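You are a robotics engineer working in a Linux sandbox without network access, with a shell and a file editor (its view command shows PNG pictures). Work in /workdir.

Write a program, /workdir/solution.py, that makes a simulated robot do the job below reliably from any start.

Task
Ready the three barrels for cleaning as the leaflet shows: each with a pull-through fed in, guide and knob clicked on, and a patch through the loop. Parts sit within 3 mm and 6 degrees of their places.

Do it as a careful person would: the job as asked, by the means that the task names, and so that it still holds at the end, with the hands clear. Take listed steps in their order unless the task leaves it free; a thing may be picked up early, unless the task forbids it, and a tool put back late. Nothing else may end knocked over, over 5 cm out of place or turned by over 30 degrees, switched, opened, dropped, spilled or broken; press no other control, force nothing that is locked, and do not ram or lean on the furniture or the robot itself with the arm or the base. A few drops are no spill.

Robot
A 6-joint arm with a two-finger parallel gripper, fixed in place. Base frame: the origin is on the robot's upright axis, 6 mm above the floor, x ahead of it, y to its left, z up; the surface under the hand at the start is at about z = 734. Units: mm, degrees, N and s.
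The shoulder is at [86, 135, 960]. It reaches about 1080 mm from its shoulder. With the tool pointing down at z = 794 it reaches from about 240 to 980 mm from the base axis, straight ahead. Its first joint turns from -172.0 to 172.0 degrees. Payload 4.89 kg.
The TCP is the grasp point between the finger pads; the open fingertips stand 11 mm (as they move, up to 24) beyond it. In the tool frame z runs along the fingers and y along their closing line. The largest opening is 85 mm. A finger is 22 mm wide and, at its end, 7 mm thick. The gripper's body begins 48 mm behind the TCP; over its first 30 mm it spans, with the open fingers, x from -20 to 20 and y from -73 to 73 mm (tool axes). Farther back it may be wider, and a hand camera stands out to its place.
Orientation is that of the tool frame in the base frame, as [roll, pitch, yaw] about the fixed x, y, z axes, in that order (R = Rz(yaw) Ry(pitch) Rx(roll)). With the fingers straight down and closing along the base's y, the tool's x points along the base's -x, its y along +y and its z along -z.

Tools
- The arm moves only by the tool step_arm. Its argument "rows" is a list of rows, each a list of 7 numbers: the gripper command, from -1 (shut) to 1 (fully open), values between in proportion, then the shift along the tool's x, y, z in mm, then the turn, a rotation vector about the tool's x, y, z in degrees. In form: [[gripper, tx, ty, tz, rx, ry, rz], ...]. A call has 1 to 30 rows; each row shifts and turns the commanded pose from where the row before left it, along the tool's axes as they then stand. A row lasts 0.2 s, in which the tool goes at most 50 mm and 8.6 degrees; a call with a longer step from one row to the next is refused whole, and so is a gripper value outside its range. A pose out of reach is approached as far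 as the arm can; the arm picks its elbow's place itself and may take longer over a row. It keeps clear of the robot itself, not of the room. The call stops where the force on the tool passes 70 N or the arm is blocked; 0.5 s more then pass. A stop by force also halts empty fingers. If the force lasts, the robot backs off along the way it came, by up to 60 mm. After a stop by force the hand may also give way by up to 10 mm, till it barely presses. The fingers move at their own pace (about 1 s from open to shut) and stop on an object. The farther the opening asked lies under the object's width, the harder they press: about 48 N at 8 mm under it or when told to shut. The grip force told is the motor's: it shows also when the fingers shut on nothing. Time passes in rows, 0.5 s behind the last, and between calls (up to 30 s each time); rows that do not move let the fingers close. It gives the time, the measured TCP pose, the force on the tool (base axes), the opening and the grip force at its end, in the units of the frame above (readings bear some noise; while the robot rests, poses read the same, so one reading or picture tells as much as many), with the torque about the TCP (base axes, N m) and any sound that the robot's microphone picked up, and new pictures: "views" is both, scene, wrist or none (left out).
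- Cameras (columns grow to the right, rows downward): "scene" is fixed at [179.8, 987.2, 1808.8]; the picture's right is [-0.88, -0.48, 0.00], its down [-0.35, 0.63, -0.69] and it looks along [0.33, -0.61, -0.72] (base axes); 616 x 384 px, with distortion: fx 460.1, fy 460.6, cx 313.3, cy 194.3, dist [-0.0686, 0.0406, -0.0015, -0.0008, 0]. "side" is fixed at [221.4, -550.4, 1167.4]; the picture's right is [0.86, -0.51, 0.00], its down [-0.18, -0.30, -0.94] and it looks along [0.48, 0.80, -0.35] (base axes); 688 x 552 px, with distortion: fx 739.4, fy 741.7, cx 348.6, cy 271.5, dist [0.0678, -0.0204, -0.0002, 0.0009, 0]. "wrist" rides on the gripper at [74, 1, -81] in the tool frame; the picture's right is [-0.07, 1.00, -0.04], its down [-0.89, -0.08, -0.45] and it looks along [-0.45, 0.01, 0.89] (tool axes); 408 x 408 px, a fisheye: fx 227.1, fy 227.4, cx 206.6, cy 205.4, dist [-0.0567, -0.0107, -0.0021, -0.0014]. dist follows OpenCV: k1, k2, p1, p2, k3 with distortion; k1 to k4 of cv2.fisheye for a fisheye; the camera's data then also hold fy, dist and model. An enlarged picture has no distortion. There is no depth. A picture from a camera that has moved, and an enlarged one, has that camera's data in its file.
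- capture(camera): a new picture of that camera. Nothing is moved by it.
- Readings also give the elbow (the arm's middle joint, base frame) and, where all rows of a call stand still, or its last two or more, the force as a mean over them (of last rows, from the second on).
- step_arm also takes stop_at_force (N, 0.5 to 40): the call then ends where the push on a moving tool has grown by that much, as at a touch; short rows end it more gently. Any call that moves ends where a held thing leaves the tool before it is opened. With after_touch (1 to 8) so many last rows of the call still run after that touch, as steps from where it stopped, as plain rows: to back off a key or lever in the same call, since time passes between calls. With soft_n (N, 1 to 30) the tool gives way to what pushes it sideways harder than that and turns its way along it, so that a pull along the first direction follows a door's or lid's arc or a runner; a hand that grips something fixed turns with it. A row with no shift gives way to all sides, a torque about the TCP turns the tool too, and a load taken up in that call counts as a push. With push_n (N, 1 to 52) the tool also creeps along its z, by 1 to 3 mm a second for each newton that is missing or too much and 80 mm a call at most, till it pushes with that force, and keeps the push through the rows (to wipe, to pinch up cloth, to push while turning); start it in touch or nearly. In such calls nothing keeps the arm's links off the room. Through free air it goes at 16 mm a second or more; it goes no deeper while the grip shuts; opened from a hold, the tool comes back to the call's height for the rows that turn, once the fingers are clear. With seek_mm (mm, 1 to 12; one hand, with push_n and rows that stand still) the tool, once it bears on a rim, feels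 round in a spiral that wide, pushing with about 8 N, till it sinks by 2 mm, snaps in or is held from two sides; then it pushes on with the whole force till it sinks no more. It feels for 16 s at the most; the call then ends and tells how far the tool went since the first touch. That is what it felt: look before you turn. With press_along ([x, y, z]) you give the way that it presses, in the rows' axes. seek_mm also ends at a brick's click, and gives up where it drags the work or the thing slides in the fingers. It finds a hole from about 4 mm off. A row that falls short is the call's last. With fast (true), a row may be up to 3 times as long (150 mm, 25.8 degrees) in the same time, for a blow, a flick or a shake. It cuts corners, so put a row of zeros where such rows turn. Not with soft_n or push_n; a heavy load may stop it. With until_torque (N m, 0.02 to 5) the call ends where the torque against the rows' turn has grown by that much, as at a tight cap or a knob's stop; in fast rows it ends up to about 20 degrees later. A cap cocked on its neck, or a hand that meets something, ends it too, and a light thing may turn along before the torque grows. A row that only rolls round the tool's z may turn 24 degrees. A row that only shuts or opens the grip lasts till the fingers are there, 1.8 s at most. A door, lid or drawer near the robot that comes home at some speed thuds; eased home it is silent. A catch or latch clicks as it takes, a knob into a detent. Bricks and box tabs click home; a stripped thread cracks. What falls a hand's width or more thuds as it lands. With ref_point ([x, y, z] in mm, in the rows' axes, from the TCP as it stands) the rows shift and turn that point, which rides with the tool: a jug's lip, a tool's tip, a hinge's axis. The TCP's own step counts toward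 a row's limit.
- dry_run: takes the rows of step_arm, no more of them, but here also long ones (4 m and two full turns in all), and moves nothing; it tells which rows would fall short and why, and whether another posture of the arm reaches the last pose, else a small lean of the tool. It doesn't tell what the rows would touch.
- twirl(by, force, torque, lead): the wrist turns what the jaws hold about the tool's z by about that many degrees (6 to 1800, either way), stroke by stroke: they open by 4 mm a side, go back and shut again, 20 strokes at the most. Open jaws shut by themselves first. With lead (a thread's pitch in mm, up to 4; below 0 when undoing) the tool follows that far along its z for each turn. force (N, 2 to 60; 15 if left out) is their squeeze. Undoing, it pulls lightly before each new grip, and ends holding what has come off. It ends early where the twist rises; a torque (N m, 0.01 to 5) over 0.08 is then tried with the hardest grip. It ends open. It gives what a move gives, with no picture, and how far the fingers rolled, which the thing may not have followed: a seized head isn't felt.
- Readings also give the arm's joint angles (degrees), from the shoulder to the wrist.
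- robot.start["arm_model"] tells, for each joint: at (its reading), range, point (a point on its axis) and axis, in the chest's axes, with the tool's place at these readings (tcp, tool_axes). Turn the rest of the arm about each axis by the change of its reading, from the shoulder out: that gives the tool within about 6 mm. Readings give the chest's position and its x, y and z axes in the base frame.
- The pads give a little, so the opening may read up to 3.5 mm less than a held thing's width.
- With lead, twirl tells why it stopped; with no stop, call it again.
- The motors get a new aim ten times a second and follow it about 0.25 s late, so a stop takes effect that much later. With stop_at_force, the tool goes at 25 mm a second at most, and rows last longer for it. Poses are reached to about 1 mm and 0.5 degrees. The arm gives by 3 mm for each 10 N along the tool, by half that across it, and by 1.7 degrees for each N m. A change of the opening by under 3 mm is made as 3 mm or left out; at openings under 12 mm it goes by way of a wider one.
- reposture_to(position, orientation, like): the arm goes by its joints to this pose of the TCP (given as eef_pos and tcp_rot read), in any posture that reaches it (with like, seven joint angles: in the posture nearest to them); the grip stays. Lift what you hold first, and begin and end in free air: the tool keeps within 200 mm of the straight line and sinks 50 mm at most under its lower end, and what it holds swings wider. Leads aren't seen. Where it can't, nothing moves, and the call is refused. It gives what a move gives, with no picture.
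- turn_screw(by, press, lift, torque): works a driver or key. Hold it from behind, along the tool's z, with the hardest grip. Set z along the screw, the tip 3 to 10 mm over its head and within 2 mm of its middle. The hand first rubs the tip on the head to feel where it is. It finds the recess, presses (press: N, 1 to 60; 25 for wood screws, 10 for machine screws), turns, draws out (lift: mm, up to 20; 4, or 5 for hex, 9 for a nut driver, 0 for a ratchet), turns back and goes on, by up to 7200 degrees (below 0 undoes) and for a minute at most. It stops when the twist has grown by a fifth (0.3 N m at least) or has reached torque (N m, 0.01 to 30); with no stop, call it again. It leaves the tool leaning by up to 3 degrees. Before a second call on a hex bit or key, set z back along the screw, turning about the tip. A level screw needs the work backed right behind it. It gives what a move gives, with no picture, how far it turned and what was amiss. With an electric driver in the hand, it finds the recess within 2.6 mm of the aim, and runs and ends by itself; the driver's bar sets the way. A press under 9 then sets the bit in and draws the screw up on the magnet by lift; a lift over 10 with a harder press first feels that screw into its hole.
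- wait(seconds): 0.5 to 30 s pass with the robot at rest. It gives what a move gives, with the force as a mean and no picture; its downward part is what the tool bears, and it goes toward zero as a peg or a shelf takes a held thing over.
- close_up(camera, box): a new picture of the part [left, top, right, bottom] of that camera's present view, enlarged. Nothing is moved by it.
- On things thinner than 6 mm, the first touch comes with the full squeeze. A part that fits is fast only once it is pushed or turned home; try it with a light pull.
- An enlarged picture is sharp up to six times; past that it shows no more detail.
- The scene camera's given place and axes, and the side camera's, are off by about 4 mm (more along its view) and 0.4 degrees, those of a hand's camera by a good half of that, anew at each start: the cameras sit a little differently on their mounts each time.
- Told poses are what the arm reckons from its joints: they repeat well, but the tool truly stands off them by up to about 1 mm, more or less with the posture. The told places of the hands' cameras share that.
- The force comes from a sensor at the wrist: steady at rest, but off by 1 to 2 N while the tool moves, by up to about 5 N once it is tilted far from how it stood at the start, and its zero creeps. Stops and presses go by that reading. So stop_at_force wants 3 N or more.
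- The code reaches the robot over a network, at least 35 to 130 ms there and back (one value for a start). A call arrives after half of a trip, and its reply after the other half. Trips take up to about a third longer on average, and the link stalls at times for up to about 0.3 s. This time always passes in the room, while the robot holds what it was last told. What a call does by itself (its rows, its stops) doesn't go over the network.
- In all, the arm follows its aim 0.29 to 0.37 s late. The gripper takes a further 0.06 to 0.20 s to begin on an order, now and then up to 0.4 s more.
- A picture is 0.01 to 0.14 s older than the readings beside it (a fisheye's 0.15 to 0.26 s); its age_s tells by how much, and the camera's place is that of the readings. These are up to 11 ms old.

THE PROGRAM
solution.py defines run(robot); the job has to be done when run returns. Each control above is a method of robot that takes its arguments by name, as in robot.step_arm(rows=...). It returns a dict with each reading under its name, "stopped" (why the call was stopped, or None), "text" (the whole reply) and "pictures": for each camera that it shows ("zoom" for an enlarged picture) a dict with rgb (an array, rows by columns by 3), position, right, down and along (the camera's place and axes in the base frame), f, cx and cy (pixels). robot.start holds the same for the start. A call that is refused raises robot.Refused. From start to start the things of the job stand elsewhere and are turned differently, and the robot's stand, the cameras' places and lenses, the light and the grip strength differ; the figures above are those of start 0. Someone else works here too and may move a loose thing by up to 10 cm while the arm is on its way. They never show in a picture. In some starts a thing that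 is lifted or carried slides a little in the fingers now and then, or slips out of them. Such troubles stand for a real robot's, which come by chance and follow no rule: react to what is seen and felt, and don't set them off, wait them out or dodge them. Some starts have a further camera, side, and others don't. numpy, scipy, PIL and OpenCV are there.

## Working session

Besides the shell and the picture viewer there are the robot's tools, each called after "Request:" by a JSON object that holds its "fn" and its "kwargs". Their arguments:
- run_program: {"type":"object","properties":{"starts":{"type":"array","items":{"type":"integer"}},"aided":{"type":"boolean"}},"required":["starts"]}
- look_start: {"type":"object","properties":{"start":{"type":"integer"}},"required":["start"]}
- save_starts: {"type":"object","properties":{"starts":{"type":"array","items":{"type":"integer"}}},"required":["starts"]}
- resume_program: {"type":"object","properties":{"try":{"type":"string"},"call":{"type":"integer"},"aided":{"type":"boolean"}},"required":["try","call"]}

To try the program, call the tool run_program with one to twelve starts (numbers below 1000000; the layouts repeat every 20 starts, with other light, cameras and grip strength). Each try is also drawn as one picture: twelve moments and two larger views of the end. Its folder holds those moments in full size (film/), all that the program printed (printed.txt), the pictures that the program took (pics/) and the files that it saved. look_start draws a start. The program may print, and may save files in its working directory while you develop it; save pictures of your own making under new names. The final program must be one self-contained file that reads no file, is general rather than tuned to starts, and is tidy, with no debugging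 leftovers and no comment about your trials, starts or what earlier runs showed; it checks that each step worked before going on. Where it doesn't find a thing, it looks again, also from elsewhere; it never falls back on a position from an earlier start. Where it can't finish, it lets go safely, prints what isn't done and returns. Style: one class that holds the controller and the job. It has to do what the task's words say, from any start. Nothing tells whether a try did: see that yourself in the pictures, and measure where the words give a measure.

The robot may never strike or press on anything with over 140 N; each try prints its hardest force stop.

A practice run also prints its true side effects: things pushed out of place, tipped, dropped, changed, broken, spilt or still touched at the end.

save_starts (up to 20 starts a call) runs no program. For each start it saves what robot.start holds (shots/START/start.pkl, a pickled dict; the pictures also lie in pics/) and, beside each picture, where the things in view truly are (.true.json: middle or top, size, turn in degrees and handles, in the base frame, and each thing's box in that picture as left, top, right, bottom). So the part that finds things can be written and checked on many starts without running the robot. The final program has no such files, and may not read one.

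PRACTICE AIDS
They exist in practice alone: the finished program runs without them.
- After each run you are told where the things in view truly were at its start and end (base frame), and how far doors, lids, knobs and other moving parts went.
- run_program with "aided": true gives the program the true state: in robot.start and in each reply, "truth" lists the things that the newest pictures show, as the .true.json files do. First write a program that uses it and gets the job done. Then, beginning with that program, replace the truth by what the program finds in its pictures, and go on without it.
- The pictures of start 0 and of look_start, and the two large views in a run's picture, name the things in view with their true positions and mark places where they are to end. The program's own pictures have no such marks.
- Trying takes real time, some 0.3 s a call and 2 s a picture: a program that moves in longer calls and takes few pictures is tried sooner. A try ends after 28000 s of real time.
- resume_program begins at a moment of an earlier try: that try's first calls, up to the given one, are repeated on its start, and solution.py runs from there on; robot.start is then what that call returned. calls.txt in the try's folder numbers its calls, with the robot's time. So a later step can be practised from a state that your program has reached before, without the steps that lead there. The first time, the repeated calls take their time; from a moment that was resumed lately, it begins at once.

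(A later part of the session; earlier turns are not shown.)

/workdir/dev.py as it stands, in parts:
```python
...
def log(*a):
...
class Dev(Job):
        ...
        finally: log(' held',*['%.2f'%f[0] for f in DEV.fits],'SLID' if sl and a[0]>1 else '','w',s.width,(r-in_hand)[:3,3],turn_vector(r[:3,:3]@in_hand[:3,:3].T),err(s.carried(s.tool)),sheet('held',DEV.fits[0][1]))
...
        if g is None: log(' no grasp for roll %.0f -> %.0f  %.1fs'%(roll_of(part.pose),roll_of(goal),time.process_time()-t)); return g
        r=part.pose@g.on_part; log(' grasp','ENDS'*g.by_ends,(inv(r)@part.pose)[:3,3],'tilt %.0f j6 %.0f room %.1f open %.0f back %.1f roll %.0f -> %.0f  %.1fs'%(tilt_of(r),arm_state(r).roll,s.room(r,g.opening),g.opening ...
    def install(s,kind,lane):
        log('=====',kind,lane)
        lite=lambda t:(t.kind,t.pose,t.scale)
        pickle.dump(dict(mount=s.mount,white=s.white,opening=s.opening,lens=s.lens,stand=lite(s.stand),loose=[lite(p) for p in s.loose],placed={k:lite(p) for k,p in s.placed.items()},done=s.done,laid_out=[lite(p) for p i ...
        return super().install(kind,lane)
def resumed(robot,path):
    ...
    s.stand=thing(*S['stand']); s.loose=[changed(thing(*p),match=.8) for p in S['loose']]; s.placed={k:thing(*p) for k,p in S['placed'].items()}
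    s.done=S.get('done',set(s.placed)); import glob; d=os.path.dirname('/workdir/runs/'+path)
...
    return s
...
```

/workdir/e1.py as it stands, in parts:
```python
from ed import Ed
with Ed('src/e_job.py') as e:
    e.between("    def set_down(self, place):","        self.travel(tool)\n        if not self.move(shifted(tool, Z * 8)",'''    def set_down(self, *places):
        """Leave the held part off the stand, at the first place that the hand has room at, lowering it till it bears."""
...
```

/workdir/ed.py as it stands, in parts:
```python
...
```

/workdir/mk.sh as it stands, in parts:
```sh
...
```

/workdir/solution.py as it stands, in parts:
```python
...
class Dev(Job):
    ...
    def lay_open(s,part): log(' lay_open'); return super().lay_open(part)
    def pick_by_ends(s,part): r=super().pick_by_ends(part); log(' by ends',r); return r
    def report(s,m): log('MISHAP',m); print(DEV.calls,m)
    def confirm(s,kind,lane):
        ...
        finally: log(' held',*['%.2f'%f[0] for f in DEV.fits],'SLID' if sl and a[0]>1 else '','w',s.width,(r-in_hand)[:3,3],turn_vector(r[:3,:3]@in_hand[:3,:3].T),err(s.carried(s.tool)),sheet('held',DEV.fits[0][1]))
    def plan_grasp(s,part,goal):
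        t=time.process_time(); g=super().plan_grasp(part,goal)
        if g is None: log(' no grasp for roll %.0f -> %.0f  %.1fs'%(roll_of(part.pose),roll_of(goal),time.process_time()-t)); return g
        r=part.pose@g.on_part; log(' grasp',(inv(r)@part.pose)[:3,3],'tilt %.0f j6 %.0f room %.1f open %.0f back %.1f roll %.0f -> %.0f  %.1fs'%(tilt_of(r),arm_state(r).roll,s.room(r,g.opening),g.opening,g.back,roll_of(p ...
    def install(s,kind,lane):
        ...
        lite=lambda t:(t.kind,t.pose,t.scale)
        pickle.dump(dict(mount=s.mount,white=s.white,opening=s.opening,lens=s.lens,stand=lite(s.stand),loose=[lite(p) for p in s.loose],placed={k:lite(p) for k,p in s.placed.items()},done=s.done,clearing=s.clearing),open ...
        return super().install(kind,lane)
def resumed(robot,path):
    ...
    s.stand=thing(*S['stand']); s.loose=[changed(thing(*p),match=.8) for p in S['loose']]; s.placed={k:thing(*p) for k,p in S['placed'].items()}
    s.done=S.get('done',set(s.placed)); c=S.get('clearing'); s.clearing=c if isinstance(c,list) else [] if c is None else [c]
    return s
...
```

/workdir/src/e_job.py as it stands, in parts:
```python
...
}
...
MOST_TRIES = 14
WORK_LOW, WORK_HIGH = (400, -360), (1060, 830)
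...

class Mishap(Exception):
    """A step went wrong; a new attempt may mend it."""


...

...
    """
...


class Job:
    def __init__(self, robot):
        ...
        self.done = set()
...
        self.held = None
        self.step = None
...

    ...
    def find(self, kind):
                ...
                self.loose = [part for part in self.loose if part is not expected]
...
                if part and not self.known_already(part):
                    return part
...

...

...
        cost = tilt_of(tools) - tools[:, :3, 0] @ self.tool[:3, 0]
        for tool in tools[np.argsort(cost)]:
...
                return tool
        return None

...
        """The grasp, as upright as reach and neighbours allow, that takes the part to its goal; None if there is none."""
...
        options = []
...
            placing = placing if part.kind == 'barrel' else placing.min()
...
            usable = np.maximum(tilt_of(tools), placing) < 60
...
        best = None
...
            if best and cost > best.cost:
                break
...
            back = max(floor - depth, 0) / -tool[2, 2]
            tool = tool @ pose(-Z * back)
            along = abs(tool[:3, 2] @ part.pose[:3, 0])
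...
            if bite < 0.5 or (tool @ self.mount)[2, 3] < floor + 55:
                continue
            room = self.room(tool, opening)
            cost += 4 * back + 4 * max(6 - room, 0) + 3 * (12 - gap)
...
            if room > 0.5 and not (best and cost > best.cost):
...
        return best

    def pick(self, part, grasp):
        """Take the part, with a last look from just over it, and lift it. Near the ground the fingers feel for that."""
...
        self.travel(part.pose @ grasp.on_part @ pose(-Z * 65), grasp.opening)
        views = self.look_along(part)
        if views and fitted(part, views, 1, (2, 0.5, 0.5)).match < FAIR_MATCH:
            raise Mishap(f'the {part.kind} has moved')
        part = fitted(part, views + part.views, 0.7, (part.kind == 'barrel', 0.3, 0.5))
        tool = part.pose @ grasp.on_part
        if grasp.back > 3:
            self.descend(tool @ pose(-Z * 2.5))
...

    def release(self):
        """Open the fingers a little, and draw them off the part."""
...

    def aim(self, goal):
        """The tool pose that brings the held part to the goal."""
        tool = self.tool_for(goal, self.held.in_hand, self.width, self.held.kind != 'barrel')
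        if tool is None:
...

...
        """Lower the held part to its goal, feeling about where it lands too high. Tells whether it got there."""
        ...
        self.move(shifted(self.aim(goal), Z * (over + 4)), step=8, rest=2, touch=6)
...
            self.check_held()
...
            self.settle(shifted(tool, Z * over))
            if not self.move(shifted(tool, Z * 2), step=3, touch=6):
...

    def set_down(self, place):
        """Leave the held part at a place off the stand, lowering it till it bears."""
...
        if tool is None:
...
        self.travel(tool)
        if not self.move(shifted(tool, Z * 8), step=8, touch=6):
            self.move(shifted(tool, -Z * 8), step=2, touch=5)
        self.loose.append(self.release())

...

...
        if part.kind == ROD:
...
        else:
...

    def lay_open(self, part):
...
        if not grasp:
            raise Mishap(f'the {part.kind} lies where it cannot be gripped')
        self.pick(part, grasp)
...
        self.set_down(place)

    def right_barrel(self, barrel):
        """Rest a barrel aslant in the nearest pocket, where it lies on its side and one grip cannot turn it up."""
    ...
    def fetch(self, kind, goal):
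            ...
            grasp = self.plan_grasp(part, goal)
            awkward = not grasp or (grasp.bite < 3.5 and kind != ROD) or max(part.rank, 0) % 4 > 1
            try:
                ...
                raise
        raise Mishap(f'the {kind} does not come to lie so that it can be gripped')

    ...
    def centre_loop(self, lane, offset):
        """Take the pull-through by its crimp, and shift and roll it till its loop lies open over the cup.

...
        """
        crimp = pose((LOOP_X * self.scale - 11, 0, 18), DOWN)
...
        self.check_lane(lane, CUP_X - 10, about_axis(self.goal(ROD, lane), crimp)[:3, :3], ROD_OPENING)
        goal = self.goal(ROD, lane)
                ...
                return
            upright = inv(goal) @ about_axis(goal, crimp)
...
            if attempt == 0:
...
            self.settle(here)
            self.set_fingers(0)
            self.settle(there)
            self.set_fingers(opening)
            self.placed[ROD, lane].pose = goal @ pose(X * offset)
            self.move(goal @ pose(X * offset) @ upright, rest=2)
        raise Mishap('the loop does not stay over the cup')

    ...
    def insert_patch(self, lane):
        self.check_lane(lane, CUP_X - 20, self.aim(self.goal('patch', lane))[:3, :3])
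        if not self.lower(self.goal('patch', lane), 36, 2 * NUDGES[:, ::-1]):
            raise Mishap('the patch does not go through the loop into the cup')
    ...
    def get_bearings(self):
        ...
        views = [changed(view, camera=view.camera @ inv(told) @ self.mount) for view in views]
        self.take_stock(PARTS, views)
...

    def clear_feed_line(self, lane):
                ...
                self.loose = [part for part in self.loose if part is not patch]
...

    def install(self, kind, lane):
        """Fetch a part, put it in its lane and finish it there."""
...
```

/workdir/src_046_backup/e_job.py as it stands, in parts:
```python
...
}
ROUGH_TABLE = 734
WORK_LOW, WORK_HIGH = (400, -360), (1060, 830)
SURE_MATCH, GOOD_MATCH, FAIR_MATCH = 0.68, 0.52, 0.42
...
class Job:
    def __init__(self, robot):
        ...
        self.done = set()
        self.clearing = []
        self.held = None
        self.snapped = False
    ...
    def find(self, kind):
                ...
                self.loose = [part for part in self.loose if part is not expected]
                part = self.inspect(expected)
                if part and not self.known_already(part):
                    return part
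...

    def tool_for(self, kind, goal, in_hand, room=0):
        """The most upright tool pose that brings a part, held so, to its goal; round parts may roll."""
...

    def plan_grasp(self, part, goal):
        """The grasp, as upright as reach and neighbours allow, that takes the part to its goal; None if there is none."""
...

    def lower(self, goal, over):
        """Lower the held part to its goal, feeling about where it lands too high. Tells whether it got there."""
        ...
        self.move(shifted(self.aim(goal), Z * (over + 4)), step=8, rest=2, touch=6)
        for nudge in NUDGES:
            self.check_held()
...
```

```bash
cd /workdir && grep -c "core = cropped" src/e_job.py && python - <<'E'
from ed import Ed
with Ed('src/e_job.py') as e:
    e.rep("        self.clearing = []\n","        self.laid_out = []\n")
    e.rep('''class Mishap(Exception):
    """A step went wrong; a new attempt may mend it."""
''','''class Mishap(Exception):
    """A step went wrong; a new attempt may mend it."""


def holds_of(part, anyhow):
    """The ways to hold a part, but for the roll about its axis.

    To be moved anyhow, it may be held gently anywhere along its length, and a short one by its end faces too.
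    """
    spec, half = PARTS[part.kind], -part.shape.low[0] - 1
    grips, sides = ((0, *np.linspace(-half, half, 10) * 0.93), (0, 180)) if anyhow else (spec.grips, spec.sides)
    width, length = spec.width * part.scale, 2 * half * part.scale
    for grip, side, pitch in product(grips, sides, PITCHES):
        yield Record(at=pose(X * grip * part.scale, turn(Y * pitch) @ turn(Z * side) @ DOWN), by_ends=False,
                     width=width, squeeze=max(spec.squeeze, anyhow * (width - 4)), depth=spec.depth,
                     cost=min(abs(grip - grips[0]) / 2, 20 + abs(grip) / 20))
    for aside, side, pitch in product((0, 8, -8), (90, -90), (0, 12, -12) if anyhow and half < 30 else ()):
        yield Record(at=pose(Y * aside, turn(Y * pitch) @ turn(Z * side) @ DOWN), by_ends=True,
                     width=length, squeeze=length - 4, depth=0.5, cost=abs(aside) / 2)
''')
    e.between("    def plan_grasp(self, part, goal):","    def release(self):",'''    def plan_grasp(self, part, goal, anyhow=False):
        """The grasp, as upright as reach and neighbours allow, that takes the part to its goal; None if there is none."""
        floor = min(self.table + 11, points_of(part)[:, 2].min() + 0.5)
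        options = []
        for hold in holds_of(part, anyhow):
            tools, placing = part.pose @ ROLLS @ hold.at, tilt_of(goal @ ROLLS @ hold.at)
            placing = placing if part.kind == 'barrel' else placing.min()
            costs = hold.cost + tilt_of(tools) + placing - tools[:, :3, 0] @ self.tool[:3, 0]
            usable = np.maximum(tilt_of(tools), placing) < 60
            options += [(cost, hold, tool) for cost, tool in zip(costs[usable], tools[usable])]
        best = None
        for (cost, hold, tool), gap in product(sorted(options, key=lambda option: option[0]), (12, 7)):
            if best and cost > best.cost:
                break
            tool, opening = tool @ pose(Z * (hold.depth - fingertip(hold.width))), hold.width + gap
            depth = min(points_of(hand(tool, width))[:, 2].min() for width in (hold.width, opening))
            back = max(floor - depth, 0) / -tool[2, 2]
            tool = tool @ pose(-Z * back)
            along = abs(tool[:3, 2] @ part.pose[:3, 0])
            bite = (hold.depth - back) * np.sqrt(max(1 - along ** 2, 0)) + 11 * along + 4 * hold.by_ends
            if bite < 0.5 or (tool @ self.mount)[2, 3] < floor + 55:
                continue
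            room = self.room(tool, opening)
            cost += 4 * back + 4 * max(6 - room, 0) + 3 * (12 - gap)
            cost += sum(2 * max(20 - norm(fingertips(tool, opening) - spot, axis=1).min(), 0) for spot in part.bad_spots)
            if room > 0.5 and not (best and cost > best.cost):
                if self.tool_for(goal, inv(tool) @ part.pose, hold.width, part.kind != 'barrel', 1) is not None:
                    best = changed(hold, cost=cost, on_part=inv(part.pose) @ tool, opening=opening, back=back, bite=bite)
        return best

    def pick(self, part, grasp):
        """Take the part, with a last look from just over it, and lift it. Near the ground the fingers feel for that."""
        part.bad_spots += tuple(fingertips(part.pose @ grasp.on_part, grasp.opening))
        self.travel(part.pose @ grasp.on_part @ pose(-Z * 65), grasp.opening)
        views = self.look_along(part)
        if views and fitted(part, views, 1, (2, 0.5, 0.5)).match < FAIR_MATCH:
            raise Mishap(f'the {part.kind} has moved')
        part = fitted(part, views + part.views, 0.7, (part.kind == 'barrel', 0.3, 0.5))
        tool = part.pose @ grasp.on_part
        if grasp.back > 3:
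            self.descend(tool @ pose(-Z * 2.5))
            if self.press(3, grasp.back):
                self.move(self.tool @ pose(Z * (fingertip(grasp.opening) - fingertip(grasp.width) - 1.3)))
        else:
            self.descend(tool, 3.5 - grasp.back)
        self.set_fingers(grasp.squeeze)
        if self.width > grasp.width + 1:
            self.set_fingers(grasp.opening)
            self.move(self.tool @ pose(-Z * 2), rest=2)
            self.set_fingers(grasp.squeeze)
        if not (self.gripping and -4 < self.width - grasp.width < 2):
            raise Mishap(f'the fingers missed the {part.kind}')
        self.held = changed(part, in_hand=inv(self.tool) @ part.pose, grip=grasp.at[0, 3], slid=False, bad_spots=())
        if not grasp.by_ends:
            self.held.in_hand, _ = self.see_held(centred(self.held.in_hand, self.held.grip), 0.4, 0.25)
        self.move(shifted(self.tool, Z * 25), step=8)

''')
    e.between("    def tool_for(self, kind, goal, in_hand, room=0):","    def plan_grasp(",'''    def tool_for(self, goal, in_hand, width, may_roll, room=0):
        """The most upright tool pose that brings a part of that width, held so, to its goal; None if there is none."""
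        tools = goal @ (ROLLS if may_roll else ROLLS[:1]) @ inv(in_hand)
        cost = tilt_of(tools) - tools[:, :3, 0] @ self.tool[:3, 0]
        for tool in tools[np.argsort(cost)]:
            if tilt_of(tool) < 60 and self.room(tool, width + 10) >= room:
                return tool
        return None

''')
    e.between("    def aim(self, goal):","    def lower(",'''    def aim(self, goal, room=0):
        """The tool pose that brings the held part to the goal."""
        tool = self.tool_for(goal, self.held.in_hand, self.width, self.held.kind != 'barrel', room)
        if tool is None:
            raise Mishap(f'the {self.held.kind} cannot be put in place as it is held')
        return tool

''')
    e.rep("def aim(self, goal, room=0):","def aim(self, goal):")
    e.rep("self.held.kind != 'barrel', room)","self.held.kind != 'barrel')")
    e.rep("    def lower(self, goal, over):","    def lower(self, goal, over, nudges=NUDGES):")
    e.rep("        for nudge in NUDGES:\n            self.check_held()\n            tool = shifted(self.aim(goal), self.stand.pose[:3, :2] @ nudge)\n",
          "        for nudge in nudges:\n            self.check_held()\n            tool = shifted(self.aim(goal), axes_along(np.cross(self.tool[:3, 1], Z))[:, :2] @ nudge)\n")
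    e.between("    def set_down(self, *places):","    def right_barrel(",'''    def set_down(self, place):
        """Leave the held part at a place off the stand, lowering it till it bears."""
        tool = self.tool_for(place, self.held.in_hand, self.width, self.held.kind != 'barrel')
        if tool is None:
            tool = place @ inv(self.held.in_hand)
        self.travel(tool)
        if not self.move(shifted(tool, Z * 8), step=8, touch=6):
            self.move(shifted(tool, -Z * 8), step=2, touch=5)
        self.loose.append(self.release())

    def vacant(self, kind, *offsets):
        """The freest of the poses at which parts of a kind were laid out, or so far along their axes from them."""
        spots = [part.pose @ pose(X * offset) for part in self.laid_out if part.kind == kind for offset in offsets]
        if not spots:
            raise Mishap('no free place is known')
        return max(spots, key=lambda spot: clearance(self.things(), spot[None, :3, 3], 60)[0])

    def open_place(self, part):
        """Where a part is easy to grip: a pull-through on its rack, any other on the barrels' rack, standing or lying."""
        if part.kind == ROD:
            place = self.vacant(ROD, 0)
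        else:
            spot, standing = self.vacant('barrel', -20, 25), abs(part.pose[2, 0]) > 0.7
            height = self.table + RACK_TOP + (part.shape.high[0 if standing else 1] - 1) * self.scale
            place = pose((*spot[:2, 3], height), UPRIGHT if standing else axes_along(spot[:3, 0] * (1, 1, 0)))
        return place if place[:3, 0] @ part.pose[:3, 0] > 0 else place @ pose(axes=turn(Z * 180))

    def lay_open(self, part):
        """Move a part into the open, by any grasp that there is room for."""
        place = self.open_place(part)
        grasp = self.plan_grasp(part, place, anyhow=True)
        if not grasp:
            raise Mishap(f'the {part.kind} lies where it cannot be gripped')
        self.pick(part, grasp)
        self.held.rank = -1
        self.set_down(place)

''')
    e.between("            awkward = not grasp or","        raise Mishap(f'the {kind} does not come to lie",'''            awkward = not grasp or (grasp.bite < 3.5 and kind != ROD) or part.rank % 4 > 1 and part.rank > 0
            try:
                if kind != 'barrel' and awkward:
                    self.lay_open(part)
                elif grasp:
                    return self.pick(part, grasp)
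                else:
                    self.right_barrel(part)
            except Mishap:
                if not self.held:
                    self.loose.append(changed(part, rank=max(part.rank, 0) + 1))
                raise
''')
    e.rep("or part.rank % 4 > 1 and part.rank > 0","or max(part.rank, 0) % 4 > 1")
    e.rep("self.goal('patch', lane), 36):","self.goal('patch', lane), 36, 2 * NUDGES[:, ::-1]):")
    e.between("                patch, place = self.inspect(patch), pose(self.free_spot","    def install(",'''                if patch := self.inspect(patch):
                    self.lay_open(patch)

''')
    e.rep("""            if kind == 'barrel':
                self.clearing.append(self.held.pose)
""","")
    e.rep("        self.take_stock(PARTS, views)\n","        self.take_stock(PARTS, views)\n        self.laid_out = [part for part in self.loose if part.rank == 0]\n")
    e.rep("ROUGH_TABLE = 734\n","ROUGH_TABLE, RACK_TOP = 734, 9\n")
    e.rep("                part = self.inspect(expected)\n","                part = self.inspect(expected, GOOD_MATCH if kind == 'patch' else SURE_MATCH - 0.05)\n")
    e.between("            upright = inv(goal) @ about_axis(goal, crimp)","        raise Mishap('the loop does not stay",'''            upright = inv(goal) @ about_axis(goal, crimp)
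            covered = max(nearest - error[0, 3], 0)
            leans = (towards_robot, 0) if roll * towards_robot > 0 else (0, towards_robot)
            leans = leans if abs(roll) >= 35 and covered < 3 else (0, 0)
            here, there = (rolled(goal @ pose(X * (x + covered)), lean) @ upright for x, lean in zip((error[0, 3], offset), leans))
            self.opening = opening = ROD_OPENING + min(covered, 14)
            if attempt == 0:
                self.descend(goal @ pose(X * (error[0, 3] + covered)) @ upright)
            self.settle(here)
            self.set_fingers(0)
            self.settle(there)
            self.set_fingers(opening)
            self.placed[ROD, lane].pose = goal @ pose(X * offset)
            self.move(goal @ pose(X * offset) @ upright, rest=2)
''')
    e.rep('''        """Take the pull-through by its crimp, and shift and roll it till its loop lies open over the cup."""
        crimp = pose((LOOP_X * self.scale - 11, 0, 18), DOWN)
''','''        """Take the pull-through by its crimp, and shift and roll it till its loop lies open over the cup.

        As far as the guide covers the crimp, the fingers take the loop instead.
        """
        crimp = pose((LOOP_X * self.scale - 11, 0, 18), DOWN)
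        nearest = (FUNNEL_X - PARTS[ROD].place[0, 3] - LOOP_X) * self.scale + 22.8
''')
with Ed('dev.py') as e:
    e.rep("    def pick_by_ends(s,part): r=super().pick_by_ends(part); log(' by ends',r); return r\n","")
    e.rep("    def plan_grasp(s,part,goal):\n        t=time.process_time(); g=super().plan_grasp(part,goal)","    def plan_grasp(s,part,goal,**k):\n        t=time.process_time(); g=super().plan_grasp(part,goal,**k)")
    e.rep("log(' grasp',(inv(r)","log(' grasp','ENDS'*g.by_ends,(inv(r)")
    e.rep("clearing=s.clearing)","laid_out=[lite(p) for p in s.laid_out])")
    e.rep("c=S.get('clearing'); s.clearing=c if isinstance(c,list) else [] if c is None else [c]","import glob; d=os.path.dirname('/workdir/runs/'+path)\n    s.laid_out=[thing(*p) for p in S.get('laid_out') or pickle.load(open(min(glob.glob(d+'/state*'),key=lambda f:int(f.split('state')[1][:-4])),'rb'))['loose']]")
E
cat > t8.py <<'E'
exec(open('off.py').read())
def state(d,call):
    st=lambda f:int(f.split('state')[1][:-4]); F=sorted(glob.glob('runs/'+d+'/state*'),key=st)
    S=L([f for f in F if st(f)<=call][-1]); s=Job.__new__(Job); s.stand=thing(*S['stand']); s.loose=[thing(*p) for p in S['loose']]; s.placed={k:thing(*p) for k,p in S['placed'].items()}
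    s.mount=S['mount']; s.laid_out=[thing(*p) for p in L(F[0])['loose']]; s.tool=pose((600,0,900),turn(Z*180)@DOWN); return s
for d,call,f in (('047_start85',249,'d040'),('047_start86',330,'d050'),('047_start86',371,'d054'),('047_start87',864,'d146'),('047_start83',290,'d043'),('047_start84',831,'d171')):
    s=state(d,call); pr=load('runs/%s/%s_ins.pkl'%(d,f)); p=pr[0][0]; s.loose=[b for b in pr[0][1].blockers[2:] if not any(norm(b.pose-q.pose)<3 for q in s.placed.values())]
    t=time.time(); pl=s.open_place(p); g=s.plan_grasp(p,pl,True)
    print(d,p.kind,pl[:3,3].round(),g and ('ends' if g.by_ends else '',g.at[:3,3].round(),'tilt %.0f back %.1f bite %.1f cost %.0f room %.1f'%(tilt_of(p.pose@g.on_part),g.back,g.bite,g.cost,s.room(p.pose@g.on_part,g.opening))),'%.1fs'%(time.time()-t))
E
python t8.py
```

```text
1
047_start85 guide [802. 594. 772.] ('', array([8., 0., 0.]), 'tilt 35 back 0.0 bite 11.8 cost 73 room 6.9') 15.1s
047_start86 pull-through [652. 228. 754.] ('', array([73.,  0.,  0.]), 'tilt 2 back 3.5 bite 2.5 cost 41 room 10.0') 0.5s
047_start86 pull-through [652. 228. 754.] ('', array([103.,   0.,   0.]), 'tilt 10 back 4.8 bite 1.2 cost 93 room 0.6') 1.6s
047_start87 knob [698. 535. 763.] ('ends', array([0., 8., 0.]), 'tilt 4 back 0.0 bite 4.5 cost 7 room 8.8') 0.1s
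047_start83 guide [684. 530. 762.] ('', array([-12.,  -0.,  -0.]), 'tilt 0 back 0.0 bite 4.8 cost 18 room 3.0') 0.4s
047_start84 patch [916. 534. 752.] ('', array([0., 0., 0.]), 'tilt 2 back 0.0 bite 7.8 cost 11 room 10.0') 0.0s
```

```bash
cd /workdir && python - <<'E'
from ed import Ed
with Ed('src/e_job.py') as e:
    e.rep('''        """The freest of the poses at which parts of a kind were laid out, or so far along their axes from them."""''','''        """The nearest free pose of those at which parts of a kind were laid out, or so far along their axes from them."""''')
    e.rep("        return max(spots, key=lambda spot: clearance(self.things(), spot[None, :3, 3], 60)[0])","        spots.sort(key=lambda spot: norm(spot[:3, 3] - SHOULDER))\n        return max(spots, key=lambda spot: clearance(self.things(), spot[None, :3, 3], 18 if kind == ROD else 32)[0])")
E
python t8.py; python t3.py runs/046_start6[0-9] runs/046_start7? 2>&1 | cut -c1-150
```

```text
047_start85 guide [804. 549. 772.] ('', array([8., 0., 0.]), 'tilt 10 back 0.0 bite 11.7 cost 23 room 6.8') 9.4s
047_start86 pull-through [652. 228. 754.] ('', array([73.,  0.,  0.]), 'tilt 2 back 3.5 bite 2.5 cost 41 room 10.0') 0.5s
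047_start86 pull-through [652. 228. 754.] ('', array([103.,   0.,   0.]), 'tilt 10 back 4.8 bite 1.2 cost 93 room 0.6') 1.6s
047_start87 knob [689. 491. 763.] ('ends', array([0., 8., 0.]), 'tilt 4 back 0.0 bite 4.5 cost 7 room 8.8') 0.1s
047_start83 guide [695. 486. 762.] ('', array([-12.,  -0.,  -0.]), 'tilt 0 back 0.0 bite 4.8 cost 18 room 3.0') 0.3s
047_start84 patch [834. 466. 752.] ('', array([0., 0., 0.]), 'tilt 2 back 0.0 bite 7.8 cost 11 room 10.0') 0.0s
60 10 | 3 min 77 /48 x0.58 | 3 min 77 /52 x0.61 | 3 min 77 /63 x0.71 | 3 min 76 /41 x0.40 | 3 min 77 /48 x0.49 5 11s
61 10 | 3 min 81 /49 x0.53 | 3 min 77 /47 x0.47 | 3 min 82 /55 x0.62 | 3 min 76 /47 x0.45 | 3 min 80 /51 x0.55 5 12s
62 10 | 3 min 79 /41 x0.52 | 3 min 75 /41 x0.59 | 3 min 70 /51 x0.74 | 3 min 65 / 0 x0.00 | 3 min 73 /50 x0.52 5 12s
63 10 | 3 min 83 /48 x0.49 | 3 min 79 /42 x0.40 | 3 min 80 /57 x0.69 | 3 min 73 /49 x0.53 | 3 min 80 /61 x0.58 5 10s
64 10 | 3 min 86 /44 x0.49 | 3 min 89 /58 x0.57 | 3 min 76 /54 x0.69 | 3 min 74 /48 x0.52 | 3 min 78 /48 x0.62 5 11s
65 10 | 3 min 87 /48 x0.64 | 3 min 78 /55 x0.63 | 3 min 78 /51 x0.56 | 3 min 67 / 0 x0.00 | 3 min 82 /66 x0.68 5 10s
66 10 | 3 min 81 /41 x0.47 | 3 min 80 /39 x0.35 | 3 min 77 /59 x0.64 | 3 min 71 /45 x0.48 | 3 min 77 /47 x0.52 5 12s
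67 10 | 3 min 84 /59 x0.66 | 3 min 75 /52 x0.58 | 3 min 82 /55 x0.58 | 3 min 78 /49 x0.45 | 3 min 88 /59 x0.66 5 9s
68 10 | 3 min 82 /50 x0.52 | 3 min 83 /50 x0.47 | 3 min 76 /62 x0.71 | 3 min 75 /49 x0.47 | 3 min 75 /70 x0.70 5 10s
69 10 | 3 min 82 /43 x0.57 | 3 min 81 /78 x0.74 | 3 min 73 /53 x0.72 | 3 min 71 /57 x0.68 | 3 min 75 /54 x0.73 5 9s
73 10 | 3 min 83 /52 x0.53 | 3 min 79 /50 x0.52 | 3 min 85 /52 x0.56 | 3 min 77 /52 x0.58 | 3 min 74 /45 x0.49 5 10s
78 10 | 3 min 74 /50 x0.60 | 3 min 76 /39 x0.42 | 3 min 70 /41 x0.60 | 3 min 72 / 0 x0.00 | 3 min 75 /56 x0.79 5 11s
```

```bash
cd /workdir && python - <<'E'
from ed import Ed
with Ed('src/e_job.py') as e:
    e.rep("self.laid_out = [part for part in self.loose if part.rank == 0]","self.laid_out = list(self.loose)")
E
cp x.py stress.py; ./mk.sh stress.py && python -c "import ast;ast.parse(open('solution.py').read())" && python -m pyflakes solution.py 2>/dev/null | head; cat > mis.sh <<'E'
for d in "$@"; do echo -n "## ${d##*/} $(tail -1 $d/log.txt | awk '{print $1}')"; grep -E "MISHAP|Trace|Error" $d/log.txt | awk '{ $2=""; $3=""; print }' | sed 's/stopped in row [0-9]*: the held thing left.*/SLIP/; s/INJECTED/INJ/; s/the //g' | cut -c1-60 | awk '{k=$0; sub(/^[0-9]+ +/,"",k); if (k==p) {printf "+"} else printf " | %s %s",$1,k; p=k}' | cut -c1-700; echo; done
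E
```

```text
1684 solution.py
```

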